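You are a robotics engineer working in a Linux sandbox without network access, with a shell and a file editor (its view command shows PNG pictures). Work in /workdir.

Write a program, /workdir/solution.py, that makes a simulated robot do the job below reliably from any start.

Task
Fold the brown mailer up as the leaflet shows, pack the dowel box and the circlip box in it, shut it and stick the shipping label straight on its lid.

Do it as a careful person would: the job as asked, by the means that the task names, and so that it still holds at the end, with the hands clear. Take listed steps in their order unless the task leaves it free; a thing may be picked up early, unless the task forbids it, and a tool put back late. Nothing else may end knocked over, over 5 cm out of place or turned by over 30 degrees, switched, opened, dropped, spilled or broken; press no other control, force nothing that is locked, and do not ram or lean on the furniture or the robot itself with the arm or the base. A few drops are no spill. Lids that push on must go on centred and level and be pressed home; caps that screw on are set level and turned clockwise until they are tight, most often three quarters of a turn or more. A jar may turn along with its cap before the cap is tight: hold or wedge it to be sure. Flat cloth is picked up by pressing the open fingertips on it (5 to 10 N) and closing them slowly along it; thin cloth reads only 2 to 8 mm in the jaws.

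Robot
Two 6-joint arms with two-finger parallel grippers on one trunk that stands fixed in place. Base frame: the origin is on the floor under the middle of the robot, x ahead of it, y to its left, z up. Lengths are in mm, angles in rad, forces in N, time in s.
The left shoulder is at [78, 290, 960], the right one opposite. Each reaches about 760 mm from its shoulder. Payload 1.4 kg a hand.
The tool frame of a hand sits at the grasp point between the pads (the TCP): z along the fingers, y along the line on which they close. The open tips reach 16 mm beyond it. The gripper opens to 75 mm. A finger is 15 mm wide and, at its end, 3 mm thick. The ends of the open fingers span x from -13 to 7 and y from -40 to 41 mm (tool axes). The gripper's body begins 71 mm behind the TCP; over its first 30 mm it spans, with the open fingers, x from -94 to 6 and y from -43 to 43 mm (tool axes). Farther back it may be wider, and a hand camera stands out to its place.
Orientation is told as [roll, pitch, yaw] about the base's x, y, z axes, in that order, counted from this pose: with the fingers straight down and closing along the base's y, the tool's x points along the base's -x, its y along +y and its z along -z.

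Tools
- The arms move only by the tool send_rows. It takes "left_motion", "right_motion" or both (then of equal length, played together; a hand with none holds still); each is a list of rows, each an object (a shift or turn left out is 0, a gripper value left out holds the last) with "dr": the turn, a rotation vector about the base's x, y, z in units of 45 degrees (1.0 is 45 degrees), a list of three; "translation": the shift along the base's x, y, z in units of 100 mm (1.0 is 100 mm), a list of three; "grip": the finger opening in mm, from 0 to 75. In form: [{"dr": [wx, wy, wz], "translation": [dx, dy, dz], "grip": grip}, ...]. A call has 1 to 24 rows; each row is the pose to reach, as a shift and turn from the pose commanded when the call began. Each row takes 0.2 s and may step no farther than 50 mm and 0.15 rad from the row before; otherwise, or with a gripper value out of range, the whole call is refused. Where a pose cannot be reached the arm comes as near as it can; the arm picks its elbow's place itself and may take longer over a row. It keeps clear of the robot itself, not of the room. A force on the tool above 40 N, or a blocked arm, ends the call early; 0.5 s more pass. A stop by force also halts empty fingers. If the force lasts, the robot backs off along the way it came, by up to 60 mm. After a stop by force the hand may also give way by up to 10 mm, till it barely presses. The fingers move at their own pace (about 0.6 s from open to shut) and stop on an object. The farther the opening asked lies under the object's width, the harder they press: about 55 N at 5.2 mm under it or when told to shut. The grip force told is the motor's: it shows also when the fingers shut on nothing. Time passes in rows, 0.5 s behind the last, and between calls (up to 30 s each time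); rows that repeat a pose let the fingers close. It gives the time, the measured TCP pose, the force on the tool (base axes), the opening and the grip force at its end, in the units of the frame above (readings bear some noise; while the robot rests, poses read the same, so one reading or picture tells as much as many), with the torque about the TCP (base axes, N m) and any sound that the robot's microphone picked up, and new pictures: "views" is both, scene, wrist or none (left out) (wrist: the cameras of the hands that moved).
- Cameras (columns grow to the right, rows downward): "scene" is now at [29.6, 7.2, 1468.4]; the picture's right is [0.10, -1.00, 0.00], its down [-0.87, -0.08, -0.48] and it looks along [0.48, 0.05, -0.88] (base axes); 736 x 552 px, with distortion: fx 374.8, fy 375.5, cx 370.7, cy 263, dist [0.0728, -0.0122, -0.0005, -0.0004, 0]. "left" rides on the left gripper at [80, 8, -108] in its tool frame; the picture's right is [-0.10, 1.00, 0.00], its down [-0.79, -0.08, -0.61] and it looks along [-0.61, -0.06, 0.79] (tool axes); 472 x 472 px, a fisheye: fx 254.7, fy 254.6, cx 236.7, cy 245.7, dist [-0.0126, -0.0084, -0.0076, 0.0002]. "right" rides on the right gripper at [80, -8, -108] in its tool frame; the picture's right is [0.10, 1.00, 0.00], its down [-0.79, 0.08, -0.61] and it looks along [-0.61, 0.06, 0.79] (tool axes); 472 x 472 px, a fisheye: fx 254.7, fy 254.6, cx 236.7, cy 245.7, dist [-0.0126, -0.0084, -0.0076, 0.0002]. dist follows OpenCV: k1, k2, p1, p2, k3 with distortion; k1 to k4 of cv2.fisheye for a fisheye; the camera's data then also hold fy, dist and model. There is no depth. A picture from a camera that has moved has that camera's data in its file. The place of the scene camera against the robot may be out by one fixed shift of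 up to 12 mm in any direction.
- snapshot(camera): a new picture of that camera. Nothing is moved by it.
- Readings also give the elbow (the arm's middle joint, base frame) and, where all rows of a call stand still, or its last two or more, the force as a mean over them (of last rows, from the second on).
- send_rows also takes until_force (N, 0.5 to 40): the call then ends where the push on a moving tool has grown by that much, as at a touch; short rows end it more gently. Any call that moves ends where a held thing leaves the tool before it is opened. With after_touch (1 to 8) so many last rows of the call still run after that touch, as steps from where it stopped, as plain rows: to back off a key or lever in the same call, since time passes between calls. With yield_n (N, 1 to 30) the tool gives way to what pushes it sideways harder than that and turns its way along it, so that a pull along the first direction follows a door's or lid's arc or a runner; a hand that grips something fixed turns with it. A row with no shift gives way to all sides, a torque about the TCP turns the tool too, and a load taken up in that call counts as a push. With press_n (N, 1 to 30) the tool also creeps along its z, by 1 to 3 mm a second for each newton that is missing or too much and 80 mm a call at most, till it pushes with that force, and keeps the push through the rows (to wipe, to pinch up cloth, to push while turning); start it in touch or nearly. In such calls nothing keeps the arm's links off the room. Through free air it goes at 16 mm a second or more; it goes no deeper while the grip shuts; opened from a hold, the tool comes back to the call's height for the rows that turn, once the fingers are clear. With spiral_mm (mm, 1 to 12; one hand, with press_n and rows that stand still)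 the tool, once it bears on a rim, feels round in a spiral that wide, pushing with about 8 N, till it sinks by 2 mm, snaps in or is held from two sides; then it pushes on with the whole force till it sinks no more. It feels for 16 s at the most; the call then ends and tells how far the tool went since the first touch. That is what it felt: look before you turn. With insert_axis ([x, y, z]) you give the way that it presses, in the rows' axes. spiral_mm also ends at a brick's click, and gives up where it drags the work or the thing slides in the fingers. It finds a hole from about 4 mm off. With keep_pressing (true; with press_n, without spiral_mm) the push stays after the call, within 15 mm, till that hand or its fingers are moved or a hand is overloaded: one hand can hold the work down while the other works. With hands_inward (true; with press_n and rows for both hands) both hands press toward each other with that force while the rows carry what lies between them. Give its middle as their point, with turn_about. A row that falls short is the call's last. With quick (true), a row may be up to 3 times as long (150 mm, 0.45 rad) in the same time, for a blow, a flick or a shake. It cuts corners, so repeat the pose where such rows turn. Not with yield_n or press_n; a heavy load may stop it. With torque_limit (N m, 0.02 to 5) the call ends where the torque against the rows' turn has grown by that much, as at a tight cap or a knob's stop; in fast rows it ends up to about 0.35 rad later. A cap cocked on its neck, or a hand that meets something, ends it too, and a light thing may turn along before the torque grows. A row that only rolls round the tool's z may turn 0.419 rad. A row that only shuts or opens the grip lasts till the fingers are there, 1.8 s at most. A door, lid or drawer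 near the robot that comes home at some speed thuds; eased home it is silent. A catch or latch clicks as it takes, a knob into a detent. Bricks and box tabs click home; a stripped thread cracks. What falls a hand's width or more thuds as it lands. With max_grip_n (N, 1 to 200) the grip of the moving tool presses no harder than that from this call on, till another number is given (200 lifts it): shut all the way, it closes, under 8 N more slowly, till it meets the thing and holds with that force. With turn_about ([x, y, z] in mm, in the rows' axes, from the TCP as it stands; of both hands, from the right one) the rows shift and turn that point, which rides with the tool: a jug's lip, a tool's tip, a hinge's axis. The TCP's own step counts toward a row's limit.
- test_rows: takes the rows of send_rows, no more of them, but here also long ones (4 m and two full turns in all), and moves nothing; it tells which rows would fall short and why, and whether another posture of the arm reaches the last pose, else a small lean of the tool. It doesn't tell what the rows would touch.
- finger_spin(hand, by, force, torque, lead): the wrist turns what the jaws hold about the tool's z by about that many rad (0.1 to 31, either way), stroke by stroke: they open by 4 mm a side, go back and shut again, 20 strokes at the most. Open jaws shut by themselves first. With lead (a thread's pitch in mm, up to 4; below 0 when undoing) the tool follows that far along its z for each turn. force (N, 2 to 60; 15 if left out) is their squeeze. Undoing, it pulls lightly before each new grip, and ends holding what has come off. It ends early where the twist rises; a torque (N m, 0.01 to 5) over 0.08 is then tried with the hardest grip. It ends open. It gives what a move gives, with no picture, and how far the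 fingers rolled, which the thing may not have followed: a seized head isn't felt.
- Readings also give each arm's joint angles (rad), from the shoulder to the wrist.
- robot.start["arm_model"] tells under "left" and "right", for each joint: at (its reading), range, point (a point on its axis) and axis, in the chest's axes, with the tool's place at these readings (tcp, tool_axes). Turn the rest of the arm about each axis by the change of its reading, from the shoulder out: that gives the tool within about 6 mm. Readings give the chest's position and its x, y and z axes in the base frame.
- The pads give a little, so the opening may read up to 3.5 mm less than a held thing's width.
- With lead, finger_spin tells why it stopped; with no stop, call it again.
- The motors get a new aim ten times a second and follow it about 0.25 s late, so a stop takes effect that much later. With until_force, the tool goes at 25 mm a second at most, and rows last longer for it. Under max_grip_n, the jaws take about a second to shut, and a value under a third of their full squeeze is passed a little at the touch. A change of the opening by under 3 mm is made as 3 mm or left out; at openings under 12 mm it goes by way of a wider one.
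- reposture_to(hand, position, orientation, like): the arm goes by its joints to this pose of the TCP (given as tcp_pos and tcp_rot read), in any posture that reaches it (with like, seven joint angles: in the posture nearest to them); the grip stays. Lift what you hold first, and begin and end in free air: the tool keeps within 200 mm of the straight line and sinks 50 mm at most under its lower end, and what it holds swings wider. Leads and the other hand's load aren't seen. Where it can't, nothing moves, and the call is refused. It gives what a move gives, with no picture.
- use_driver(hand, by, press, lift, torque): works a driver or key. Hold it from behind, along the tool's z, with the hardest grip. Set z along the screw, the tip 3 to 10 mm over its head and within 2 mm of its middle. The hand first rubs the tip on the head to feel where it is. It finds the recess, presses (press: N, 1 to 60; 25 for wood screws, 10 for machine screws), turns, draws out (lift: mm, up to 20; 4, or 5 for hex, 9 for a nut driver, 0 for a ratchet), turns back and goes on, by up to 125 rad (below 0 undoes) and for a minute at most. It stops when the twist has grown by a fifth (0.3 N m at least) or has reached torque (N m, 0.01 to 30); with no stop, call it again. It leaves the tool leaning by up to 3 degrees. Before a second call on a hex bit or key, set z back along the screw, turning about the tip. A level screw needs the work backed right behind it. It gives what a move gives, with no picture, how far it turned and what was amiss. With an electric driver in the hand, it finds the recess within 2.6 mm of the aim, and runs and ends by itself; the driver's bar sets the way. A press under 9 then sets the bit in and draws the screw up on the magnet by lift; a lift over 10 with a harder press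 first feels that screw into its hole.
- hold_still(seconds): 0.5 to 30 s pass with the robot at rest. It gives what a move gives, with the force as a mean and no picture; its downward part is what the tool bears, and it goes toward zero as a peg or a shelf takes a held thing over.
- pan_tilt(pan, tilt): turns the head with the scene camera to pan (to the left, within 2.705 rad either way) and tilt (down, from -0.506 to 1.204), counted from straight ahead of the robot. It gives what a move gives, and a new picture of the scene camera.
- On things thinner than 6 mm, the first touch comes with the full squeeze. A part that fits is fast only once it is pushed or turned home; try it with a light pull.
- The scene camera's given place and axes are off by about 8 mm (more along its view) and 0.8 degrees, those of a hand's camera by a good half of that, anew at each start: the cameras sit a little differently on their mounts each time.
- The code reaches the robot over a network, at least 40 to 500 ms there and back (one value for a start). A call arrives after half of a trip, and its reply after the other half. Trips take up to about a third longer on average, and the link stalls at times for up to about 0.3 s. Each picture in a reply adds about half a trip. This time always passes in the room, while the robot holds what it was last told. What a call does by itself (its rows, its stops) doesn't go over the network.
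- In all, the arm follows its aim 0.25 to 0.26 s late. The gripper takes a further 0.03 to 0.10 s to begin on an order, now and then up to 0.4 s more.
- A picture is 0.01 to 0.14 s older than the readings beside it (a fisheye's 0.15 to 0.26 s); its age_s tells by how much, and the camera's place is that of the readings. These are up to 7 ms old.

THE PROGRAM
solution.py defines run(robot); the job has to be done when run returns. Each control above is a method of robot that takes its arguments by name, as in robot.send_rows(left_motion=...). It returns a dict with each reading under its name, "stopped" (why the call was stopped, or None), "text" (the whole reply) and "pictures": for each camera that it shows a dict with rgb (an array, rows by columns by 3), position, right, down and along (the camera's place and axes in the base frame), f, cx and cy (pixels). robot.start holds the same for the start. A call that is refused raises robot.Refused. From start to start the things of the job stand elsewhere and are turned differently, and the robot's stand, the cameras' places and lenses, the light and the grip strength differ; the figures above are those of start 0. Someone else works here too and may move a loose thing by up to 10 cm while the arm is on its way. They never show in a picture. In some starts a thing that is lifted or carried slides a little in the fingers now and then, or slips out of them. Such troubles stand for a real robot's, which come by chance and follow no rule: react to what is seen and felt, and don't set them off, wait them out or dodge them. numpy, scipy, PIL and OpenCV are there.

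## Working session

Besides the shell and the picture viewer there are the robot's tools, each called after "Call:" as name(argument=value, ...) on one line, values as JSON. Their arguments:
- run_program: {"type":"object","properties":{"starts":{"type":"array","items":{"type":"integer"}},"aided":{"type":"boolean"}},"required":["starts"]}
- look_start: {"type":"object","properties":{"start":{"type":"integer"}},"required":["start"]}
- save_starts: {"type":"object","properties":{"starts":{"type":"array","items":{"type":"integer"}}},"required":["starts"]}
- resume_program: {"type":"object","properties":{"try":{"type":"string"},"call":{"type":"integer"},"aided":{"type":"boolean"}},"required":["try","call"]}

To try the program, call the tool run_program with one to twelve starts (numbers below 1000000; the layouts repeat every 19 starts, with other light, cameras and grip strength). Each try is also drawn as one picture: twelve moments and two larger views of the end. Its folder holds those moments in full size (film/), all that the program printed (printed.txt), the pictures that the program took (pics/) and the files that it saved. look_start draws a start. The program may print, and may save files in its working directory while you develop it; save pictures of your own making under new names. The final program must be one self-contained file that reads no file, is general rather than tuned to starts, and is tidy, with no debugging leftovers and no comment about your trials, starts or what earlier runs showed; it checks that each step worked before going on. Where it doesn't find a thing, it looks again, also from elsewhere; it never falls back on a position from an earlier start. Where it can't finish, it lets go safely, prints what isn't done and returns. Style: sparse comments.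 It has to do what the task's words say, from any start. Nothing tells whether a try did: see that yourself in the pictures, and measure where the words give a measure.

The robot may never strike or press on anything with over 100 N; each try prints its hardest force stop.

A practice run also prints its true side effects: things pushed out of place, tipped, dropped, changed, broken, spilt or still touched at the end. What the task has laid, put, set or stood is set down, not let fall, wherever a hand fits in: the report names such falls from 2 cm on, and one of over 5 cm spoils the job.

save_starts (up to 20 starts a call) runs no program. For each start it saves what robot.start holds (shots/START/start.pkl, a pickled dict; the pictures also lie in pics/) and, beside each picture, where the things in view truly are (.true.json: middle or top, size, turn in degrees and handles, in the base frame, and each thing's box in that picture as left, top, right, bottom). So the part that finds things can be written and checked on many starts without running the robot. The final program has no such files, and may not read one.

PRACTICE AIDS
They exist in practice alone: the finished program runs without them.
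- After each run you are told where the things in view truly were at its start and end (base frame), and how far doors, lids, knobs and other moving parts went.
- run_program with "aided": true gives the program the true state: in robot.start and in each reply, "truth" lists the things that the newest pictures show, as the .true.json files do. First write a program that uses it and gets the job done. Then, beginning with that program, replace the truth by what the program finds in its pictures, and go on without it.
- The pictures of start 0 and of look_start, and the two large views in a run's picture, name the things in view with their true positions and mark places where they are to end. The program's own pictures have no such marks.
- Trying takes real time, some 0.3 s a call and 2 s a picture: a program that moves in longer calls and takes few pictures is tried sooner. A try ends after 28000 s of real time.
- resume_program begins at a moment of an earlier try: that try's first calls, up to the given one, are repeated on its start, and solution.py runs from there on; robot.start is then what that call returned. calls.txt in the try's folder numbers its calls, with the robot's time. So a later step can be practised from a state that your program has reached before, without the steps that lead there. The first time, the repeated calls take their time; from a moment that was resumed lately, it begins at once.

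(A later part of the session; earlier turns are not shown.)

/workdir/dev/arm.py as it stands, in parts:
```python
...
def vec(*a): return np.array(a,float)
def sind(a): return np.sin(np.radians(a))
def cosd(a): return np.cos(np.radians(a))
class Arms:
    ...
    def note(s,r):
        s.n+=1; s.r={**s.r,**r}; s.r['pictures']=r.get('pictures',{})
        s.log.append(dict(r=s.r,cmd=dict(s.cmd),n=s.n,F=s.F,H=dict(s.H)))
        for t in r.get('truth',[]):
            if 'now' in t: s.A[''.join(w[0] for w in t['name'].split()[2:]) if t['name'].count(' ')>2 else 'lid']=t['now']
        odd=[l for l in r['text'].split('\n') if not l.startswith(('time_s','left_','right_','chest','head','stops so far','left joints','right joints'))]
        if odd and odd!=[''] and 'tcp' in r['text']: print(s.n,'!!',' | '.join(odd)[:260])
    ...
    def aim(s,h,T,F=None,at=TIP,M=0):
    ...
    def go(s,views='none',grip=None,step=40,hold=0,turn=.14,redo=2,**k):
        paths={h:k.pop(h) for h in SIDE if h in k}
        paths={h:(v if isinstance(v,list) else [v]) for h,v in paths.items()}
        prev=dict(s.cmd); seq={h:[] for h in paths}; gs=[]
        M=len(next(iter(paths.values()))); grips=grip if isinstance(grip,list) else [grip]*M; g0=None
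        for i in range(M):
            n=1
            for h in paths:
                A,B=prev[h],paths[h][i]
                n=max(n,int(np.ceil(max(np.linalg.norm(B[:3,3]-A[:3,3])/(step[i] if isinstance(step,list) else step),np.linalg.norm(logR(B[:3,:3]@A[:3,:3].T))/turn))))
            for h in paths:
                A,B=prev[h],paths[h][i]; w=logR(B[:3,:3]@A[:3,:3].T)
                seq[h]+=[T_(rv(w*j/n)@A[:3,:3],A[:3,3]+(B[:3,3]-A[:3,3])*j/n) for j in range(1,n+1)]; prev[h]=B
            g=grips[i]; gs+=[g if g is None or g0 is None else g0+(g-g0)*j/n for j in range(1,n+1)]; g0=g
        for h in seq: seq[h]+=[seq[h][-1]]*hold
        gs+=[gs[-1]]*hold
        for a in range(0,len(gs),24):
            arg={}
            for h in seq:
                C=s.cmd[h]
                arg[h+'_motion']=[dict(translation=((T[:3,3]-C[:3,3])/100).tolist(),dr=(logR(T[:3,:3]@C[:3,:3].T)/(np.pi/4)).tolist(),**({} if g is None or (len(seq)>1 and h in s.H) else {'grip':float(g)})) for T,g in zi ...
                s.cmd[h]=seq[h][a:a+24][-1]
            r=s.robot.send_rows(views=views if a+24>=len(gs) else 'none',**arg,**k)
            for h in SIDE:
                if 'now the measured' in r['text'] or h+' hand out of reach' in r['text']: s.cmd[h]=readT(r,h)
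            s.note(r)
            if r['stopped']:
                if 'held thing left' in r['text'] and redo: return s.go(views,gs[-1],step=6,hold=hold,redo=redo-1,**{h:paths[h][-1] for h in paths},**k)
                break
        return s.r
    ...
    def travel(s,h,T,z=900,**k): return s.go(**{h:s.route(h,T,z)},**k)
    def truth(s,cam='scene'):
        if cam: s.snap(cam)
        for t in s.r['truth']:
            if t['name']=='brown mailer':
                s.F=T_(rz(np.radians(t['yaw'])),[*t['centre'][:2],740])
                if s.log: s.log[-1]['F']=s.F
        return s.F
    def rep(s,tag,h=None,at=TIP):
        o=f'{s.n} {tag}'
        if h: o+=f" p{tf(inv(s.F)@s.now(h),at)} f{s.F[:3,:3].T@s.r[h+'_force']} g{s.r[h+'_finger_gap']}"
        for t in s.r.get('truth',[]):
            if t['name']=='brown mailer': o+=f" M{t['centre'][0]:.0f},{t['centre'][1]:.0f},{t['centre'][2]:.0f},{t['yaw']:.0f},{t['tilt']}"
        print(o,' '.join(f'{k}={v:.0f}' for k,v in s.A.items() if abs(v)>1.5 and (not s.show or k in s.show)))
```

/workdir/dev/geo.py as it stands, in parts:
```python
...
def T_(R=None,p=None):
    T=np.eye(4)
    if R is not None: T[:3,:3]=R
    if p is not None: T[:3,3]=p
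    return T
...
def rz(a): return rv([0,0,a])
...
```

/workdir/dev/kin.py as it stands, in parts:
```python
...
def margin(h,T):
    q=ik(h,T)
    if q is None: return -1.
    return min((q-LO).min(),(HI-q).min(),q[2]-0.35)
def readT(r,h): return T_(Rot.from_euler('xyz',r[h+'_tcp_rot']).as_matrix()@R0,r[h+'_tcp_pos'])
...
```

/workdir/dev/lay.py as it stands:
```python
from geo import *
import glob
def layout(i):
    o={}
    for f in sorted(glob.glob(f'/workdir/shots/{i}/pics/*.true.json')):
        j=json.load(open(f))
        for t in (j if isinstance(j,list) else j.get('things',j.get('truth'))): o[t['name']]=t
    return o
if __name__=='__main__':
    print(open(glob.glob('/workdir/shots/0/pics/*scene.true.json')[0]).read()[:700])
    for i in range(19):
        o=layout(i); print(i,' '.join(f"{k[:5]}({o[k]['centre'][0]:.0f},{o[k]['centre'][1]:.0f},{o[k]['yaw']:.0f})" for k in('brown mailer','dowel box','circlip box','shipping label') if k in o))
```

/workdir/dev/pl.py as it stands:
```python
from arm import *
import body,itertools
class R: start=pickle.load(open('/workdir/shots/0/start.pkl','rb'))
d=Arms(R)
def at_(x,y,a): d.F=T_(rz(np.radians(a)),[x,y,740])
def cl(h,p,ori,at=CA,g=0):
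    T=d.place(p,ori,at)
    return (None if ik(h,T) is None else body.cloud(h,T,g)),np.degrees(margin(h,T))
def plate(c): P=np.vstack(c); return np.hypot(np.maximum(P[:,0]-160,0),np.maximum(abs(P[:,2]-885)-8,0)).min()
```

Call:
run_program(starts=[0,1,3,6,7,10], aided=true)

```text
start 0: the program ran to its end; ended at 26 s after 11 calls; force stops 0; side effects: none; picture: runs/082_start0/film.png
truly, at the start (base frame, mm): brown mailer middle [323.0, 43.0, 741.0], turned -91.0 degrees; dowel box middle [564.0, -256.0, 748.0], turned -102.0 degrees; brown mailer inside top [327.0, 42.0, 743.0], turned -91.0 degrees; circlip box middle [464.0, -216.0, 749.0], turned -3.0 degrees; shipping label middle [511.0, 326.0, 815.0], turned -60.0 degrees; brown mailer left outer wall middle [325.0, 162.0, 741.0], turned to -0.0 degrees (shut 90.0, open 0.0); brown mailer left wall top middle [326.0, 195.0, 741.0], turned to 0.0 degrees (shut 90.0, open 0.0); brown mailer left front ear middle [242.0, 153.0, 741.0], turned to -0.0 degrees (shut 90.0, open 0.0); brown mailer left inner wall middle [326.0, 229.0, 741.0], turned to 0.0 degrees (shut 90.0, open 0.0); brown mailer left back ear middle [408.0, 150.0, 741.0], turned to 0.0 degrees (shut 90.0, open 0.0); brown mailer front wall middle [239.0, 44.0, 741.0], turned to 0.0 degrees (shut 90.0, open 0.0); brown mailer back wall middle [408.0, 41.0, 741.0], turned to -0.0 degrees (shut 90.0, open 0.0); brown mailer left lid wing middle [493.0, 139.0, 741.0], turned to 0.0 degrees (shut 90.0, open 0.0); brown mailer lid middle [491.0, 40.0, 741.0], turned to -0.0 degrees (shut 90.0, open 0.0); brown mailer right front ear middle [238.0, -65.0, 741.0], turned to -0.0 degrees (shut 90.0, open 0.0); brown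 mailer right outer wall middle [321.0, -76.0, 741.0], turned to -0.0 degrees (shut 90.0, open 0.0)
truly, at the end (base frame, mm): brown mailer middle [323.0, 43.0, 741.0], turned -91.0 degrees; dowel box middle [564.0, -256.0, 748.0], turned -102.0 degrees; brown mailer inside top [327.0, 42.0, 743.0], turned -91.0 degrees; circlip box middle [464.0, -216.0, 749.0], turned -3.0 degrees; shipping label middle [511.0, 326.0, 815.0], turned -60.0 degrees; brown mailer left outer wall middle [325.0, 162.0, 741.0], turned to -0.0 degrees (shut 90.0, open 0.0); brown mailer right inner wall middle [320.0, -144.0, 741.0], turned to 0.0 degrees (shut 90.0, open 0.0); brown mailer right wall top middle [321.0, -110.0, 741.0], turned to 0.0 degrees (shut 90.0, open 0.0); brown mailer left back ear middle [408.0, 150.0, 741.0], turned to 0.0 degrees (shut 90.0, open 0.0); brown mailer left wall top middle [326.0, 195.0, 741.0], turned to 0.0 degrees (shut 90.0, open 0.0); brown mailer right outer wall middle [321.0, -76.0, 741.0], turned to -0.0 degrees (shut 90.0, open 0.0); brown mailer left inner wall middle [326.0, 229.0, 741.0], turned to 0.0 degrees (shut 90.0, open 0.0); brown mailer right back ear middle [404.0, -68.0, 741.0], turned to 0.0 degrees (shut 90.0, open 0.0); brown mailer left front ear middle [242.0, 153.0, 741.0], turned to -0.0 degrees (shut 90.0, open 0.0); brown mailer back wall middle [408.0, 41.0, 741.0], turned to -0.0 degrees (shut 90.0, open 0.0); brown mailer right front ear middle [238.0, -65.0, 741.0], turned to -0.0 degrees (shut 90.0, open 0.0)
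truly, parts that move: brown mailer left outer wall turns from 90 (shut) to 0 (open) degrees: -0 at the start, -0 to -0 on the way, -0 at the end; brown mailer left wall top turns from 90 (shut) to 0 (open) degrees: 0 at the start, 0 to 0 on the way, 0 at the end; brown mailer left front ear turns from 90 (shut) to 0 (open) degrees: -0 at the start, -0 to -0 on the way, -0 at the end; brown mailer left inner wall turns from 90 (shut) to 0 (open) degrees: 0 at the start, 0 to 0 on the way, 0 at the end; brown mailer left back ear turns from 90 (shut) to 0 (open) degrees: 0 at the start, 0 to 0 on the way, 0 at the end; brown mailer front wall turns from 90 (shut) to 0 (open) degrees: 0 at the start, 0 to 0 on the way, 0 at the end; brown mailer back wall turns from 90 (shut) to 0 (open) degrees: -0 at the start, -0 to -0 on the way, -0 at the end; brown mailer left lid wing turns from 90 (shut) to 0 (open) degrees: 0 at the start, 0 to 0 on the way, 0 at the end
t0 1583.8672261238098
t1 1618.8371183872223 25.6
real 35

start 1: the program ran to its end; ended at 22 s after 11 calls; force stops 0; side effects: none; picture: runs/082_start1/film.png
truly, at the start (base frame, mm): brown mailer middle [459.0, 17.0, 741.0], turned 153.0 degrees; dowel box middle [549.0, -294.0, 748.0], turned 144.0 degrees; brown mailer inside top [457.0, 13.0, 743.0], turned 153.0 degrees; circlip box middle [353.0, -437.0, 749.0], turned -11.0 degrees; shipping label middle [518.0, 240.0, 815.0], turned -90.0 degrees; lead boot middle [299.0, 445.0, 749.0], turned -90.0 degrees; lead boot middle [299.0, 500.0, 749.0], turned -90.0 degrees; lead boot middle [299.0, 555.0, 749.0], turned -90.0 degrees; ignition lead middle [450.0, 439.0, 745.0]; brown mailer tuck flap middle [349.0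, -204.0, 741.0], turned to -0.0 degrees (shut 90.0, open 0.0); ignition lead middle [450.0, 494.0, 745.0]; brown mailer lid middle [384.0, -133.0, 741.0], turned to -0.0 degrees (shut 90.0, open 0.0); ignition lead middle [450.0, 549.0, 745.0]; brown mailer left lid wing middle [473.0, -178.0, 741.0], turned to 0.0 degrees (shut 90.0, open 0.0); brown mailer right lid wing middle [295.0, -89.0, 741.0], turned to 0.0 degrees (shut 90.0, open 0.0); brown mailer back wall middle [421.0, -59.0, 741.0], turned to -0.0 degrees (shut 90.0, open 0.0)
truly, at the end (base frame, mm): brown mailer middle [459.0, 17.0, 741.0], turned 153.0 degrees; dowel box middle [549.0, -294.0, 748.0], turned 144.0 degrees; brown mailer inside top [457.0, 13.0, 743.0], turned 153.0 degrees; circlip box middle [353.0, -437.0, 749.0], turned -11.0 degrees; shipping label middle [518.0, 240.0, 815.0], turned -90.0 degrees; brown mailer lid middle [384.0, -133.0, 741.0], turned to -0.0 degrees (shut 90.0, open 0.0); brown mailer tuck flap middle [349.0, -204.0, 741.0], turned to -0.0 degrees (shut 90.0, open 0.0); brown mailer right front ear middle [399.0, 140.0, 741.0], turned to -0.0 degrees (shut 90.0, open 0.0); brown mailer right wall top middle [322.0, 85.0, 741.0], turned to 0.0 degrees (shut 90.0, open 0.0); brown mailer right inner wall middle [292.0, 100.0, 741.0], turned to 0.0 degrees (shut 90.0, open 0.0); brown mailer right outer wall middle [352.0, 70.0, 741.0], turned to -0.0 degrees (shut 90.0, open 0.0); brown mailer right lid wing middle [295.0, -89.0, 741.0], turned to 0.0 degrees (shut 90.0, open 0.0); brown mailer back wall middle [421.0, -59.0, 741.0], turned to -0.0 degrees (shut 90.0, open 0.0); brown mailer left lid wing middle [473.0, -178.0, 741.0], turned to 0.0 degrees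 (shut 90.0, open 0.0); brown mailer right back ear middle [325.0, -9.0, 741.0], turned to 0.0 degrees (shut 90.0, open 0.0); brown mailer front wall middle [497.0, 92.0, 741.0], turned to 0.0 degrees (shut 90.0, open 0.0)
truly, parts that move: brown mailer tuck flap turns from 90 (shut) to 0 (open) degrees: -0 at the start, -0 to -0 on the way, -0 at the end; brown mailer lid turns from 90 (shut) to 0 (open) degrees: -0 at the start, -0 to -0 on the way, -0 at the end; brown mailer left lid wing turns from 90 (shut) to 0 (open) degrees: 0 at the start, 0 to 0 on the way, 0 at the end; brown mailer right lid wing turns from 90 (shut) to 0 (open) degrees: 0 at the start, 0 to 0 on the way, 0 at the end; brown mailer back wall turns from 90 (shut) to 0 (open) degrees: -0 at the start, -0 to -0 on the way, -0 at the end; brown mailer right front ear turns from 90 (shut) to 0 (open) degrees: -0 at the start, -0 to -0 on the way, -0 at the end; brown mailer right inner wall turns from 90 (shut) to 0 (open) degrees: 0 at the start, 0 to 0 on the way, 0 at the end; brown mailer right wall top turns from 90 (shut) to 0 (open) degrees: 0 at the start, 0 to 0 on the way, 0 at the end
t0 1558.1444811820984
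t1 1592.5331072807312 21.7
real 34

start 3: the program ran to its end; ended at 25 s after 11 calls; force stops 0; side effects: none; picture: runs/082_start3/film.png
truly, at the start (base frame, mm): brown mailer middle [405.0, -4.0, 741.0], turned 164.0 degrees; dowel box middle [577.0, -271.0, 748.0], turned -169.0 degrees; brown mailer inside top [404.0, -8.0, 743.0], turned 164.0 degrees; circlip box middle [307.0, -302.0, 749.0], turned 154.0 degrees; shipping label middle [455.0, 355.0, 815.0], turned -127.0 degrees; brown mailer right wall top middle [258.0, 39.0, 741.0], turned to 0.0 degrees (shut 90.0, open 0.0); brown mailer right inner wall middle [226.0, 48.0, 741.0], turned to 0.0 degrees (shut 90.0, open 0.0); brown mailer right outer wall middle [290.0, 29.0, 741.0], turned to -0.0 degrees (shut 90.0, open 0.0); brown mailer right front ear middle [323.0, 106.0, 741.0], turned to -0.0 degrees (shut 90.0, open 0.0); brown mailer right lid wing middle [263.0, -137.0, 741.0], turned to 0.0 degrees (shut 90.0, open 0.0); brown mailer lid middle [358.0, -165.0, 741.0], turned to -0.0 degrees (shut 90.0, open 0.0); brown mailer right back ear middle [277.0, -53.0, 741.0], turned to 0.0 degrees (shut 90.0, open 0.0); brown mailer tuck flap middle [336.0, -241.0, 741.0], turned to -0.0 degrees (shut 90.0, open 0.0); brown mailer back wall middle [381.0, -85.0, 741.0], turned to -0.0 degrees (shut 90.0, open 0.0); brown mailer front wall middle [428.0, 77.0, 741.0], turned to 0.0 degrees (shut 90.0, open 0.0); brown mailer left lid wing middle [454.0, -192.0, 741.0], turned to 0.0 degrees (shut 90.0, open 0.0)
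truly, at the end (base frame, mm): brown mailer middle [405.0, -4.0, 741.0], turned 164.0 degrees; dowel box middle [577.0, -271.0, 748.0], turned -169.0 degrees; brown mailer inside top [404.0, -8.0, 743.0], turned 164.0 degrees; circlip box middle [307.0, -302.0, 749.0], turned 154.0 degrees; shipping label middle [455.0, 355.0, 815.0], turned -127.0 degrees; brown mailer lid middle [358.0, -165.0, 741.0], turned to -0.0 degrees (shut 90.0, open 0.0); brown mailer right front ear middle [323.0, 106.0, 741.0], turned to -0.0 degrees (shut 90.0, open 0.0); brown mailer back wall middle [381.0, -85.0, 741.0], turned to -0.0 degrees (shut 90.0, open 0.0); brown mailer right lid wing middle [263.0, -137.0, 741.0], turned to 0.0 degrees (shut 90.0, open 0.0); brown mailer tuck flap middle [336.0, -241.0, 741.0], turned to -0.0 degrees (shut 90.0, open 0.0); brown mailer front wall middle [428.0, 77.0, 741.0], turned to 0.0 degrees (shut 90.0, open 0.0); brown mailer left lid wing middle [454.0, -192.0, 741.0], turned to 0.0 degrees (shut 90.0, open 0.0); brown mailer right back ear middle [277.0, -53.0, 741.0], turned to 0.0 degrees (shut 90.0, open 0.0); brown mailer right outer wall middle [290.0, 29.0, 741.0], turned to -0.0 degrees (shut 90.0, open 0.0); brown mailer right wall top middle [258.0, 39.0, 741.0], turned to 0.0 degrees (shut 90.0, open 0.0); brown mailer left back ear middle [486.0, -114.0, 741.0], turned to 0.0 degrees (shut 90.0, open 0.0)
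truly, parts that move: brown mailer right wall top turns from 90 (shut) to 0 (open) degrees: 0 at the start, 0 to 0 on the way, 0 at the end; brown mailer right inner wall turns from 90 (shut) to 0 (open) degrees: 0 at the start, 0 to 0 on the way, 0 at the end; brown mailer right outer wall turns from 90 (shut) to 0 (open) degrees: -0 at the start, -0 to -0 on the way, -0 at the end; brown mailer right front ear turns from 90 (shut) to 0 (open) degrees: -0 at the start, -0 to -0 on the way, -0 at the end; brown mailer right lid wing turns from 90 (shut) to 0 (open) degrees: 0 at the start, 0 to 0 on the way, 0 at the end; brown mailer lid turns from 90 (shut) to 0 (open) degrees: -0 at the start, -0 to -0 on the way, -0 at the end; brown mailer right back ear turns from 90 (shut) to 0 (open) degrees: 0 at the start, 0 to 0 on the way, 0 at the end; brown mailer tuck flap turns from 90 (shut) to 0 (open) degrees: -0 at the start, -0 to -0 on the way, -0 at the end
t0 1558.1684975624084
t1 1595.4543600082397 24.3
real 37

start 6: the program ran to its end; ended at 23 s after 11 calls; force stops 0; side effects: none; picture: runs/082_start6/film.png
truly, at the start (base frame, mm): brown mailer middle [277.0, 10.0, 741.0], turned -81.0 degrees; dowel box middle [508.0, -240.0, 748.0], turned 139.0 degrees; brown mailer inside top [281.0, 11.0, 743.0], turned -81.0 degrees; circlip box middle [401.0, -318.0, 749.0], turned 117.0 degrees; shipping label middle [383.0, 297.0, 815.0], turned -53.0 degrees; brown mailer left back ear middle [342.0, 131.0, 741.0], turned to 0.0 degrees (shut 90.0, open 0.0); brown mailer left outer wall middle [258.0, 128.0, 741.0], turned to -0.0 degrees (shut 90.0, open 0.0); brown mailer left wall top middle [253.0, 161.0, 741.0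], turned to 0.0 degrees (shut 90.0, open 0.0); brown mailer back wall middle [360.0, 24.0, 741.0], turned to -0.0 degrees (shut 90.0, open 0.0); brown mailer left inner wall middle [247.0, 194.0, 741.0], turned to 0.0 degrees (shut 90.0, open 0.0); brown mailer left lid wing middle [427.0, 135.0, 741.0], turned to 0.0 degrees (shut 90.0, open 0.0); brown mailer right wall top middle [301.0, -140.0, 741.0], turned to 0.0 degrees (shut 90.0, open 0.0); brown mailer right inner wall middle [306.0, -173.0, 741.0], turned to 0.0 degrees (shut 90.0, open 0.0); brown mailer right outer wall middle [295.0, -107.0, 741.0], turned to -0.0 degrees (shut 90.0, open 0.0); brown mailer left front ear middle [177.0, 105.0, 741.0], turned to -0.0 degrees (shut 90.0, open 0.0); brown mailer lid middle [442.0, 37.0, 741.0], turned to -0.0 degrees (shut 90.0, open 0.0)
truly, at the end (base frame, mm): brown mailer middle [277.0, 10.0, 741.0], turned -81.0 degrees; dowel box middle [508.0, -240.0, 748.0], turned 139.0 degrees; brown mailer inside top [281.0, 11.0, 743.0], turned -81.0 degrees; circlip box middle [401.0, -318.0, 749.0], turned 117.0 degrees; shipping label middle [383.0, 297.0, 815.0], turned -53.0 degrees; brown mailer left back ear middle [342.0, 131.0, 741.0], turned to 0.0 degrees (shut 90.0, open 0.0); brown mailer right wall top middle [301.0, -140.0, 741.0], turned to 0.0 degrees (shut 90.0, open 0.0); brown mailer right inner wall middle [306.0, -173.0, 741.0], turned to 0.0 degrees (shut 90.0, open 0.0); brown mailer right outer wall middle [295.0, -107.0, 741.0], turned to -0.0 degrees (shut 90.0, open 0.0); brown mailer right back ear middle [376.0, -84.0, 741.0], turned to 0.0 degrees (shut 90.0, open 0.0); brown mailer left lid wing middle [427.0, 135.0, 741.0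], turned to 0.0 degrees (shut 90.0, open 0.0); brown mailer left outer wall middle [258.0, 128.0, 741.0], turned to -0.0 degrees (shut 90.0, open 0.0); brown mailer left wall top middle [253.0, 161.0, 741.0], turned to 0.0 degrees (shut 90.0, open 0.0); brown mailer left inner wall middle [247.0, 194.0, 741.0], turned to 0.0 degrees (shut 90.0, open 0.0); brown mailer back wall middle [360.0, 24.0, 741.0], turned to -0.0 degrees (shut 90.0, open 0.0); brown mailer right front ear middle [212.0, -110.0, 741.0], turned to -0.0 degrees (shut 90.0, open 0.0)
truly, parts that move: brown mailer left back ear turns from 90 (shut) to 0 (open) degrees: 0 at the start, 0 to 0 on the way, 0 at the end; brown mailer left outer wall turns from 90 (shut) to 0 (open) degrees: -0 at the start, -0 to -0 on the way, -0 at the end; brown mailer left wall top turns from 90 (shut) to 0 (open) degrees: 0 at the start, 0 to 0 on the way, 0 at the end; brown mailer back wall turns from 90 (shut) to 0 (open) degrees: -0 at the start, -0 to -0 on the way, -0 at the end; brown mailer left inner wall turns from 90 (shut) to 0 (open) degrees: 0 at the start, 0 to 0 on the way, 0 at the end; brown mailer left lid wing turns from 90 (shut) to 0 (open) degrees: 0 at the start, 0 to 0 on the way, 0 at the end; brown mailer right wall top turns from 90 (shut) to 0 (open) degrees: 0 at the start, 0 to 0 on the way, 0 at the end; brown mailer right inner wall turns from 90 (shut) to 0 (open) degrees: 0 at the start, 0 to 0 on the way, 0 at the end
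t0 1558.5477833747864
t1 1595.286818742752 22.4
real 37

start 7: the program ran to its end; ended at 26 s after 11 calls; force stops 0; side effects: none; picture: runs/082_start7/film.png
truly, at the start (base frame, mm): brown mailer middle [445.0, -102.0, 741.0], turned -71.0 degrees; dowel box middle [648.0, -342.0, 748.0], turned 105.0 degrees; brown mailer inside top [448.0, -100.0, 743.0], turned -71.0 degrees; circlip box middle [553.0, -357.0, 749.0], turned -104.0 degrees; shipping label middle [648.0, 209.0, 815.0], turned -105.0 degrees; brown mailer left front ear middle [330.0, -27.0, 741.0], turned to -0.0 degrees (shut 90.0, open 0.0); brown mailer left inner wall middle [383.0, 74.0, 741.0], turned to 0.0 degrees (shut 90.0, open 0.0); brown mailer left wall top middle [394.0, 43.0, 741.0], turned to 0.0 degrees (shut 90.0, open 0.0); brown mailer left outer wall middle [405.0, 11.0, 741.0], turned to -0.0 degrees (shut 90.0, open 0.0); brown mailer front wall middle [365.0, -129.0, 741.0], turned to 0.0 degrees (shut 90.0, open 0.0); brown mailer left back ear middle [487.0, 28.0, 741.0], turned to 0.0 degrees (shut 90.0, open 0.0); brown mailer back wall middle [524.0, -74.0, 741.0], turned to -0.0 degrees (shut 90.0, open 0.0); brown mailer left lid wing middle [570.0, 47.0, 741.0], turned to 0.0 degrees (shut 90.0, open 0.0); brown mailer right front ear middle [402.0, -232.0, 741.0], turned to -0.0 degrees (shut 90.0, open 0.0); brown mailer lid middle [603.0, -46.0, 741.0], turned to -0.0 degrees (shut 90.0, open 0.0); brown mailer right outer wall middle [484.0, -214.0, 741.0], turned to -0.0 degrees (shut 90.0, open 0.0)
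truly, at the end (base frame, mm): brown mailer middle [445.0, -102.0, 741.0], turned -71.0 degrees; dowel box middle [648.0, -342.0, 748.0], turned 105.0 degrees; brown mailer inside top [448.0, -100.0, 743.0], turned -71.0 degrees; circlip box middle [553.0, -357.0, 749.0], turned -104.0 degrees; shipping label middle [648.0, 209.0, 815.0], turned -105.0 degrees; brown mailer front wall middle [365.0, -129.0, 741.0], turned to 0.0 degrees (shut 90.0, open 0.0); brown mailer left inner wall middle [383.0, 74.0, 741.0], turned to 0.0 degrees (shut 90.0, open 0.0); brown mailer right front ear middle [402.0, -232.0, 741.0], turned to -0.0 degrees (shut 90.0, open 0.0); brown mailer left wall top middle [394.0, 43.0, 741.0], turned to 0.0 degrees (shut 90.0, open 0.0); brown mailer left front ear middle [330.0, -27.0, 741.0], turned to -0.0 degrees (shut 90.0, open 0.0); brown mailer right outer wall middle [484.0, -214.0, 741.0], turned to -0.0 degrees (shut 90.0, open 0.0); brown mailer left outer wall middle [405.0, 11.0, 741.0], turned to -0.0 degrees (shut 90.0, open 0.0); brown mailer right wall top middle [495.0, -246.0, 741.0], turned to 0.0 degrees (shut 90.0, open 0.0); brown mailer left back ear middle [487.0, 28.0, 741.0], turned to 0.0 degrees (shut 90.0, open 0.0); brown mailer back wall middle [524.0, -74.0, 741.0], turned to -0.0 degrees (shut 90.0, open 0.0); brown mailer right inner wall middle [506.0, -277.0, 741.0], turned to 0.0 degrees (shut 90.0, open 0.0)
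truly, parts that move: brown mailer left front ear turns from 90 (shut) to 0 (open) degrees: -0 at the start, -0 to -0 on the way, -0 at the end; brown mailer left inner wall turns from 90 (shut) to 0 (open) degrees: 0 at the start, 0 to 0 on the way, 0 at the end; brown mailer left wall top turns from 90 (shut) to 0 (open) degrees: 0 at the start, 0 to 0 on the way, 0 at the end; brown mailer left outer wall turns from 90 (shut) to 0 (open) degrees: -0 at the start, -0 to -0 on the way, -0 at the end; brown mailer front wall turns from 90 (shut) to 0 (open) degrees: 0 at the start, 0 to 0 on the way, 0 at the end; brown mailer left back ear turns from 90 (shut) to 0 (open) degrees: 0 at the start, 0 to 0 on the way, 0 at the end; brown mailer back wall turns from 90 (shut) to 0 (open) degrees: -0 at the start, -0 to -0 on the way, -0 at the end; brown mailer left lid wing turns from 90 (shut) to 0 (open) degrees: 0 at the start, 0 to 0 on the way, 0 at the end
t0 1558.1122024059296
t1 1595.4080064296722 25.4
real 37

start 10: the program ran to its end; ended at 29 s after 11 calls; force stops 0; side effects: none; picture: runs/082_start10/film.png
truly, at the start (base frame, mm): brown mailer middle [251.0, -86.0, 741.0], turned -64.0 degrees; dowel box middle [408.0, -221.0, 748.0], turned -75.0 degrees; brown mailer inside top [254.0, -84.0, 743.0], turned -64.0 degrees; circlip box middle [539.0, -240.0, 749.0], turned -155.0 degrees; shipping label middle [429.0, 332.0, 815.0], turned -82.0 degrees; brown mailer right outer wall middle [302.0, -194.0, 741.0], turned to -0.0 degrees (shut 90.0, open 0.0); brown mailer right wall top middle [317.0, -224.0, 741.0], turned to 0.0 degrees (shut 90.0, open 0.0); brown mailer right back ear middle [373.0, -149.0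, 741.0], turned to 0.0 degrees (shut 90.0, open 0.0); brown mailer right inner wall middle [331.0, -254.0, 741.0], turned to 0.0 degrees (shut 90.0, open 0.0); brown mailer left back ear middle [279.0, 48.0, 741.0], turned to 0.0 degrees (shut 90.0, open 0.0); brown mailer right front ear middle [223.0, -220.0, 741.0], turned to -0.0 degrees (shut 90.0, open 0.0); brown mailer right lid wing middle [445.0, -104.0, 741.0], turned to 0.0 degrees (shut 90.0, open 0.0); brown mailer left wall top middle [185.0, 52.0, 741.0], turned to 0.0 degrees (shut 90.0, open 0.0); brown mailer left outer wall middle [200.0, 21.0, 741.0], turned to -0.0 degrees (shut 90.0, open 0.0); brown mailer left lid wing middle [359.0, 76.0, 741.0], turned to 0.0 degrees (shut 90.0, open 0.0); brown mailer back wall middle [327.0, -50.0, 741.0], turned to -0.0 degrees (shut 90.0, open 0.0)
truly, at the end (base frame, mm): brown mailer middle [251.0, -86.0, 741.0], turned -64.0 degrees; dowel box middle [408.0, -221.0, 748.0], turned -75.0 degrees; brown mailer inside top [254.0, -84.0, 743.0], turned -64.0 degrees; circlip box middle [539.0, -240.0, 749.0], turned -155.0 degrees; shipping label middle [429.0, 332.0, 815.0], turned -82.0 degrees; brown mailer right back ear middle [373.0, -149.0, 741.0], turned to 0.0 degrees (shut 90.0, open 0.0); brown mailer right outer wall middle [302.0, -194.0, 741.0], turned to -0.0 degrees (shut 90.0, open 0.0); brown mailer left lid wing middle [359.0, 76.0, 741.0], turned to 0.0 degrees (shut 90.0, open 0.0); brown mailer right wall top middle [317.0, -224.0, 741.0], turned to 0.0 degrees (shut 90.0, open 0.0); brown mailer back wall middle [327.0, -50.0, 741.0], turned to -0.0 degrees (shut 90.0, open 0.0); brown mailer right lid wing middle [445.0, -104.0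, 741.0], turned to 0.0 degrees (shut 90.0, open 0.0); brown mailer right inner wall middle [331.0, -254.0, 741.0], turned to 0.0 degrees (shut 90.0, open 0.0); brown mailer left back ear middle [279.0, 48.0, 741.0], turned to 0.0 degrees (shut 90.0, open 0.0); brown mailer right front ear middle [223.0, -220.0, 741.0], turned to -0.0 degrees (shut 90.0, open 0.0); brown mailer lid middle [402.0, -14.0, 741.0], turned to -0.0 degrees (shut 90.0, open 0.0); brown mailer front wall middle [175.0, -122.0, 741.0], turned to 0.0 degrees (shut 90.0, open 0.0)
truly, parts that move: brown mailer right outer wall turns from 90 (shut) to 0 (open) degrees: -0 at the start, -0 to -0 on the way, -0 at the end; brown mailer right wall top turns from 90 (shut) to 0 (open) degrees: 0 at the start, 0 to 0 on the way, 0 at the end; brown mailer right back ear turns from 90 (shut) to 0 (open) degrees: 0 at the start, 0 to 0 on the way, 0 at the end; brown mailer right inner wall turns from 90 (shut) to 0 (open) degrees: 0 at the start, 0 to 0 on the way, 0 at the end; brown mailer left back ear turns from 90 (shut) to 0 (open) degrees: 0 at the start, 0 to 0 on the way, 0 at the end; brown mailer right front ear turns from 90 (shut) to 0 (open) degrees: -0 at the start, -0 to -0 on the way, -0 at the end; brown mailer right lid wing turns from 90 (shut) to 0 (open) degrees: 0 at the start, 0 to 0 on the way, 0 at the end; brown mailer left wall top turns from 90 (shut) to 0 (open) degrees: 0 at the start, 0 to 0 on the way, 0 at the end
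t0 1580.2431581020355
t1 1617.1410388946533 27.9
real 37
```

```bash
cd /workdir; grep -h "^t[01]" runs/08[2-7]*/printed.txt
```

```text
t0 1583.8672261238098
t1 1618.8371183872223 25.6
t0 1558.1444811820984
t1 1592.5331072807312 21.7
t0 1580.2431581020355
t1 1617.1410388946533 27.9
t0 1558.1684975624084
t1 1595.4543600082397 24.3
t0 1558.5477833747864
t1 1595.286818742752 22.4
t0 1558.1122024059296
t1 1595.4080064296722 25.4
```

```bash
cd /workdir
cat > /tmp/t.py <<'E'
import sys; sys.path.insert(0,'/workdir/dev')
from pl import *
from lay import layout
def G(F,psi,tau,k,y=-30,x=0,z=0):
    zz=vec(-sind(psi)*cosd(tau),cosd(psi)*cosd(tau),-sind(tau)); yy=k*vec(-sind(psi)*sind(tau),cosd(psi)*sind(tau),cosd(tau))
    return F@T_(np.array([np.cross(yy,zz),yy,zz]).T,[x,y,z])@T_(None,[0,0,-10])
for i in range(19):
    t=layout(i)['shipping label']; F=T_(rz(np.radians(t['yaw'])),t['centre']); o=f"{i:2d} {t['centre'][:2]} {t['yaw']:5.0f} "
    for psi in(-80,-60,-40,-20,0,20,40,60,80):
        b=[next((tau for tau in range(0,61,5) if margin('left',G(F,psi,tau,k))>.15),99) for k in(1,-1)]
        o+=f' {b[0]:2d}/{b[1]:2d}'
    print(o)
for M in((370,0,-90),(430,50,-90),(430,100,-110),(450,150,-90),(400,0,-130),(400,0,-150),(400,0,-180)):
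    F=T_(rz(np.radians(M[2])),[M[0],M[1],805])@T_(None,[22,0,0]); o=f'{M}     '
    for psi in(-80,-60,-40,-20,0,20,40,60,80):
        b=[next((tau for tau in range(0,61,5) if margin('left',G(F,psi,tau,k))>.15),99) for k in(1,-1)]
        o+=f' {b[0]:2d}/{b[1]:2d}'
    print(o)
E
python /tmp/t.py
```

```text
 0 [511.0, 326.0]   -60  99/ 5 20/15 25/20 25/25 15/20  5/99 15/99 40/99 99/99
 1 [518.0, 240.0]   -90  99/10 99/ 5 20/15 25/20 20/25 15/20  5/99 15/99 45/99
 2 [502.0, 404.0]   -96  99/60 99/25 99/10 99/10 25/20 25/25 20/25 10/99 10/99
 3 [455.0, 355.0]  -127  99/99 99/55 99/30 99/10 99/ 5 25/20 30/25 25/30 15/99
 4 [444.0, 198.0]   -74  99/10 25/20 30/30 25/30 15/99 10/99 10/99 40/99 60/99
 5 [566.0, 466.0]  -122  99/99 99/99 99/99 99/99  5/ 0 15/ 5 15/15 15/15 10/15
 6 [383.0, 297.0]   -53  99/10 55/35 50/50 30/55 10/99 10/99 20/99 35/99 50/99
 7 [648.0, 209.0]  -105  99/99 99/99  5/ 0 10/ 5 10/10  5/10  0/10  0/ 5 99/99
 8 [492.0, 254.0]   -79  99/15 99/10 25/20 25/25 20/25 10/99 10/99 20/99 50/99
 9 [639.0, 240.0]  -110  99/99 99/99  5/ 0 10/ 0 15/10 10/15  5/10  0/ 5 10/99
10 [429.0, 332.0]   -82  99/15 99/15 99/15 40/25 35/40 20/40 10/99 15/99 20/99
11 [578.0, 273.0]   -69   5/ 0 15/ 5 20/15 20/20 10/20  5/10 15/99 99/99 99/99
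12 [381.0, 283.0]   -91  99/15 99/15 99/10 55/40 50/50 35/55 10/99 10/99 20/99
13 [598.0, 270.0]   -63  10/ 0 15/10 15/15 15/15  5/15  0/ 5 25/99 99/99 99/99
14 [527.0, 322.0]  -109  99/99 99/35 99/15 99/ 5 25/15 25/25 20/25 10/99 10/99
15 [529.0, 252.0]   -91  99/15 99/ 5 99/10 25/20 20/25 15/20  5/99 15/99 40/99
16 [513.0, 364.0]  -109  99/99 99/45 99/15 99/ 5 20/15 25/20 20/25 15/20  5/99
17 [496.0, 179.0]   -66  99/10 25/20 25/25 15/25 10/99 10/99 30/99 99/99 99/99
18 [535.0, 308.0]   -95  99/45 99/15 99/ 5 20/15 25/20 20/25 10/20  5/99 15/99
(370, 0, -90)      20/15 25/25 25/25 15/25  5/99 15/99 40/99 99/99 99/99
(430, 50, -90)      99/10 25/20 25/25 20/25 10/99 10/99 20/99 60/99 99/99
(430, 100, -110)      99/15 99/ 5 25/20 30/25 25/30 15/99  5/99 10/99 40/99
(450, 150, -90)      99/10 99/15 30/25 25/30 20/25 10/99 15/99 30/99 55/99
(400, 0, -130)      99/15 99/10 99/10 25/20 25/25 15/25 10/99 15/99 30/99
(400, 0, -150)      99/55 99/20 99/10 99/10 25/20 25/25 20/25 10/99 15/99
(400, 0, -180)      99/99 99/99 99/40 99/10 99/ 5 25/15 25/25 25/25 15/99
```

```bash
cd /workdir && cat >> dev/steps.py <<'E'
def LT(F,psi,tau,k,p,deep=10):
    zz=vec(-sind(psi)*cosd(tau),cosd(psi)*cosd(tau),-sind(tau)); yy=k*vec(-sind(psi)*sind(tau),cosd(psi)*sind(tau),cosd(tau))
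    return F@T_(np.array([np.cross(yy,zz),yy,zz]).T,p)@T_(None,[3,0,-14.5+deep])
def lab(d):
    print('   ',[(t['name'][:5],t['centre'],t['yaw'],t['tilt'],t['foot_top_z']) for t in d.r['truth'] if 'label' in t['name'] and 'yaw' in t])
E
cat > solution.py <<'E'
import sys; sys.path.insert(0,'/workdir/dev')
from steps import *
@wrap
def run(d):
    d.truth(None); h='left'; d.show=['lid']
    L=T_(rz(np.radians(-60)),[511,326,815]); psi,tau,k=-25,28,1
    G=lambda y,z,x=0,t=tau:d.aim(h,LT(L,psi,t,k,(x,y,z),0))
    d.travel(h,G(-60,25),z=900,grip=30); d.go(left=[G(-55,8),G(-27,0)],step=10,hold=1,views='wrist'); d.rep('at label'); lab(d)
    d.go(left=[G(-27,0)],grip=0,hold=3); d.rep('pinched',h); lab(d)
    d.go(left=[G(-33,12),G(-55,25)],step=6,hold=1,views='wrist'); d.rep('peel',h); lab(d)
    d.go(left=[G(-90,60)],step=10,hold=1,views='both'); d.rep('off',h); lab(d)
    P=d.F@T_(None,[22,0,65]); G=lambda y,z,x=0,t=tau:d.aim(h,LT(P,psi,t,k,(x,y,z),0))
    d.travel(h,G(-27,70),z=890,views='both'); d.rep('over',h); lab(d)
E
python dev/dry.py 081 200
```

```text
restored 0.0 198 /workdir/runs/081_start0/cmd.pkl
DRY limit 201 0 left [ -5.  47.  57.  90.  29. 117.]
    []
    []
    []
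    []
    []
real 2
dry ok 207 calls 15 s
```

Call:
resume_program(try="081_start0", call=200, aided=true)

```text
start 0: the program crashed; ended at 480 s after 2 calls; force stops 0; side effects: none; picture: runs/083_start0/film.png
truly, at the start (base frame, mm): brown mailer middle [323.0, 43.0, 741.0], turned -91.0 degrees; dowel box middle [564.0, -256.0, 748.0], turned -102.0 degrees; brown mailer inside top [327.0, 42.0, 743.0], turned -91.0 degrees; circlip box middle [464.0, -216.0, 749.0], turned -3.0 degrees; shipping label middle [511.0, 326.0, 815.0], turned -60.0 degrees; brown mailer left outer wall middle [325.0, 162.0, 741.0], turned to -0.0 degrees (shut 90.0, open 0.0); brown mailer left wall top middle [326.0, 195.0, 741.0], turned to 0.0 degrees (shut 90.0, open 0.0); brown mailer left front ear middle [242.0, 153.0, 741.0], turned to -0.0 degrees (shut 90.0, open 0.0); brown mailer left inner wall middle [326.0, 229.0, 741.0], turned to 0.0 degrees (shut 90.0, open 0.0); brown mailer left back ear middle [408.0, 150.0, 741.0], turned to 0.0 degrees (shut 90.0, open 0.0); brown mailer front wall middle [239.0, 44.0, 741.0], turned to 0.0 degrees (shut 90.0, open 0.0); brown mailer back wall middle [408.0, 41.0, 741.0], turned to -0.0 degrees (shut 90.0, open 0.0); brown mailer left lid wing middle [493.0, 139.0, 741.0], turned to 0.0 degrees (shut 90.0, open 0.0); brown mailer lid middle [491.0, 40.0, 741.0], turned to -0.0 degrees (shut 90.0, open 0.0); brown mailer right front ear middle [238.0, -65.0, 741.0], turned to -0.0 degrees (shut 90.0, open 0.0); brown mailer right outer wall middle [321.0, -76.0, 741.0], turned to -0.0 degrees (shut 90.0, open 0.0)
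truly, at the end (base frame, mm): dowel box middle [564.0, -256.0, 748.0], turned -102.0 degrees; circlip box middle [464.0, -216.0, 749.0], turned -3.0 degrees; shipping label middle [511.0, 326.0, 815.0], turned -60.0 degrees; label feeder middle [549.0, 348.0, 777.0], turned -60.0 degrees; brown mailer right wall top middle [395.0, -96.0, 803.0], turned to 80.0 degrees (shut 90.0, open 0.0); brown mailer right outer wall middle [395.0, -99.0, 772.0], turned to 89.6 degrees (shut 90.0, open 0.0); brown mailer right inner wall middle [394.0, -92.0, 774.0], turned to 99.3 degrees (shut 90.0, open 0.0); brown mailer lid middle [388.0, -11.0, 800.0], turned to 91.4 degrees (shut 90.0, open 0.0); brown mailer front wall middle [334.0, -15.0, 772.0], turned to 89.2 degrees (shut 90.0, open 0.0); brown mailer back wall middle [441.0, -7.0, 772.0], turned to 91.2 degrees (shut 90.0, open 0.0); brown mailer left wall top middle [381.0, 74.0, 803.0], turned to 80.0 degrees (shut 90.0, open 0.0); brown mailer left outer wall middle [381.0, 77.0, 772.0], turned to 89.6 degrees (shut 90.0, open 0.0); brown mailer left inner wall middle [382.0, 70.0, 774.0], turned to 99.2 degrees (shut 90.0, open 0.0); lead boot middle [551.0, 545.0, 749.0], turned -90.0 degrees; ignition lead middle [400.0, 539.0, 745.0]; lead boot middle [551.0, 600.0, 749.0], turned -90.0 degrees
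truly, parts that move: brown mailer left outer wall turns from 90 (shut) to 0 (open) degrees: -0 at the start, -0 to 89.6 on the way, 89.6 at the end; brown mailer left wall top turns from 90 (shut) to 0 (open) degrees: 0 at the start, 0 to 80 on the way, 80 at the end; brown mailer left front ear turns from 90 (shut) to 0 (open) degrees: -0 at the start, -0 to -0 on the way, -0 at the end; brown mailer left inner wall turns from 90 (shut) to 0 (open) degrees: 0 at the start, 0 to 99.2 on the way, 99.2 at the end; brown mailer left back ear turns from 90 (shut) to 0 (open) degrees: 0 at the start, 0 to 0 on the way, 0 at the end; brown mailer front wall turns from 90 (shut) to 0 (open) degrees: 0 at the start, 0 to 89.2 on the way, 89.2 at the end; brown mailer back wall turns from 90 (shut) to 0 (open) degrees: -0 at the start, -0 to 91.2 on the way, 91.2 at the end; brown mailer left lid wing turns from 90 (shut) to 0 (open) degrees: 0 at the start, 0 to 0 on the way, 0 at the end
restored 0.0006000000000000449 198 /workdir/runs/081_start0/cmd.pkl
199 !! left hand out of reach, approached as far as the arm can: row 1 (row 1: joint 4, 6 at its end (1 is at the shoulder); short by 9.0 mm and 0.0 rad)
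real 2
Traceback (most recent call last):
  File "/workdir/dev/steps.py", line 29, in run
    try: body(d)
         ~~~~^^^
  File "solution.py", line 8, in run
    d.travel(h,G(-60,25),z=900,grip=30); d.go(left=[G(-55,8),G(-27,0)],step=10,hold=1,views='wrist'); d.rep('at label'); lab(d)
    ~~~~~~~~^^^^^^^^^^^^^^^^^^^^^^^^^^^
  File "/workdir/dev/arm.py", line 91, in travel
    def travel(s,h,T,z=900,**k): return s.go(**{h:s.route(h,T,z)},**k)
                                        ~~~~^^^^^^^^^^^^^^^^^^^^^^^^^^
  File "/workdir/dev/arm.py", line 75, in go
    r=s.robot.send_rows(views=views if a+24>=len(gs) else 'none',**arg,**k)
Refused: row 1 steps farther than a row can; nothing moved
```

```bash
cd /workdir && python - <<'E'
import re
s=open('dev/arm.py').read()
old="""                if 'now the measured' in r['text'] or h+' hand out of reach' in r['text']: s.cmd[h]=readT(r,h)
            s.note(r)
"""
new="""                if 'now the measured' in r['text'] or h+' hand out of reach' in r['text']: s.cmd[h]=readT(r,h)
            s.note(r)
            if not r['stopped'] and 'out of reach' in r['text'] and a+24<len(gs):
                return s.go(views,gs[a+24:],turn=turn,**{h:seq[h][a+24:] for h in seq},**k)
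"""
assert old in s
open('dev/arm.py','w').write(s.replace(old,new))
E
python dev/dry.py 081 200 | tail -1
```

```text
dry ok 207 calls 15 s
```

Call:
resume_program(try="081_start0", call=200, aided=true)

```text
start 0: the program ran to its end; ended at 498 s after 8 calls; force stops 0; side effects: mb label is still touched; picture: runs/084_start0/film.png
truly, at the start (base frame, mm): brown mailer middle [323.0, 43.0, 741.0], turned -91.0 degrees; dowel box middle [564.0, -256.0, 748.0], turned -102.0 degrees; brown mailer inside top [327.0, 42.0, 743.0], turned -91.0 degrees; circlip box middle [464.0, -216.0, 749.0], turned -3.0 degrees; shipping label middle [511.0, 326.0, 815.0], turned -60.0 degrees; brown mailer left outer wall middle [325.0, 162.0, 741.0], turned to -0.0 degrees (shut 90.0, open 0.0); brown mailer left wall top middle [326.0, 195.0, 741.0], turned to 0.0 degrees (shut 90.0, open 0.0); brown mailer left front ear middle [242.0, 153.0, 741.0], turned to -0.0 degrees (shut 90.0, open 0.0); brown mailer left inner wall middle [326.0, 229.0, 741.0], turned to 0.0 degrees (shut 90.0, open 0.0); brown mailer left back ear middle [408.0, 150.0, 741.0], turned to 0.0 degrees (shut 90.0, open 0.0); brown mailer front wall middle [239.0, 44.0, 741.0], turned to 0.0 degrees (shut 90.0, open 0.0); brown mailer back wall middle [408.0, 41.0, 741.0], turned to -0.0 degrees (shut 90.0, open 0.0); brown mailer left lid wing middle [493.0, 139.0, 741.0], turned to 0.0 degrees (shut 90.0, open 0.0); brown mailer lid middle [491.0, 40.0, 741.0], turned to -0.0 degrees (shut 90.0, open 0.0); brown mailer right front ear middle [238.0, -65.0, 741.0], turned to -0.0 degrees (shut 90.0, open 0.0); brown mailer right outer wall middle [321.0, -76.0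, 741.0], turned to -0.0 degrees (shut 90.0, open 0.0)
truly, at the end (base frame, mm): dowel box middle [564.0, -256.0, 748.0], turned -102.0 degrees; circlip box middle [464.0, -216.0, 749.0], turned -3.0 degrees; shipping label middle [519.0, 306.0, 939.0], turned -65.0 degrees; brown mailer right wall top middle [395.0, -96.0, 803.0], turned to 80.0 degrees (shut 90.0, open 0.0); brown mailer right outer wall middle [395.0, -99.0, 772.0], turned to 89.6 degrees (shut 90.0, open 0.0); brown mailer right inner wall middle [394.0, -92.0, 774.0], turned to 99.3 degrees (shut 90.0, open 0.0); label feeder middle [549.0, 348.0, 777.0], turned -60.0 degrees; brown mailer lid middle [388.0, -11.0, 800.0], turned to 91.4 degrees (shut 90.0, open 0.0); brown mailer front wall middle [334.0, -15.0, 772.0], turned to 89.2 degrees (shut 90.0, open 0.0); brown mailer back wall middle [441.0, -7.0, 772.0], turned to 91.2 degrees (shut 90.0, open 0.0); brown mailer left wall top middle [381.0, 74.0, 803.0], turned to 80.0 degrees (shut 90.0, open 0.0); brown mailer left outer wall middle [381.0, 77.0, 772.0], turned to 89.6 degrees (shut 90.0, open 0.0); brown mailer left inner wall middle [382.0, 70.0, 774.0], turned to 99.2 degrees (shut 90.0, open 0.0); lead boot middle [551.0, 545.0, 749.0], turned -90.0 degrees; ignition lead middle [400.0, 539.0, 745.0]; ignition lead middle [400.0, 594.0, 745.0]
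truly, parts that move: brown mailer left outer wall turns from 90 (shut) to 0 (open) degrees: -0 at the start, -0 to 89.6 on the way, 89.6 at the end; brown mailer left wall top turns from 90 (shut) to 0 (open) degrees: 0 at the start, 0 to 80 on the way, 80 at the end; brown mailer left front ear turns from 90 (shut) to 0 (open) degrees: -0 at the start, -0 to -0 on the way, -0 at the end; brown mailer left inner wall turns from 90 (shut) to 0 (open) degrees: 0 at the start, 0 to 99.2 on the way, 99.2 at the end; brown mailer left back ear turns from 90 (shut) to 0 (open) degrees: 0 at the start, 0 to 0 on the way, 0 at the end; brown mailer front wall turns from 90 (shut) to 0 (open) degrees: 0 at the start, 0 to 89.2 on the way, 89.2 at the end; brown mailer back wall turns from 90 (shut) to 0 (open) degrees: -0 at the start, -0 to 91.2 on the way, 91.2 at the end; brown mailer left lid wing turns from 90 (shut) to 0 (open) degrees: 0 at the start, 0 to 0 on the way, 0 at the end
restored 0.0006000000000000449 198 /workdir/runs/081_start0/cmd.pkl
199 !! left hand out of reach, approached as far as the arm can: row 1 (row 1: joint 4, 6 at its end (1 is at the shoulder); short by 9.0 mm and 0.0 rad)
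202 at label lid=91
    [('shipp', [511.0, 326.0, 815.0], -60.0, 0, [815.0, 816.0]), ('label', [549.0, 348.0, 777.0], -60.0, 0, [740.0, 815.0])]
203 pinched p[ -1.9 -22.3   8.4] f[ 0.1 -0.6  1.4] g0.2 lid=91
    [('shipp', [514.0, 325.0, 824.0], -64.0, 9, [815.0, 833.0]), ('label', [549.0, 348.0, 777.0], -60.0, 0, [740.0, 815.0])]
204 peel p[ -1.8 -48.9  29. ] f[ 0.5 -0.4 -0.8] g0.2 lid=91
    [('shipp', [490.0, 314.0, 835.0], -65.0, 25, [815.0, 855.0]), ('label', [549.0, 348.0, 777.0], -60.0, 0, [740.0, 815.0])]
205 off p[ -1.2 -84.6  63. ] f[ 0.9  0.4 -0.1] g0.2 lid=91
    [('shipp', [457.0, 294.0, 863.0], -65.0, 33, [838.0, 889.0]), ('label', [549.0, 348.0, 777.0], -60.0, 0, [740.0, 815.0])]
206 over p[ 18.2 -25.5 136.6] f[-0.9 -0.9 -0.2] g0.2 lid=91
    [('shipp', [518.0, 306.0, 938.0], -65.0, 34, [912.0, 964.0]), ('label', [549.0, 348.0, 777.0], -60.0, 0, [740.0, 815.0])]
real 36
```

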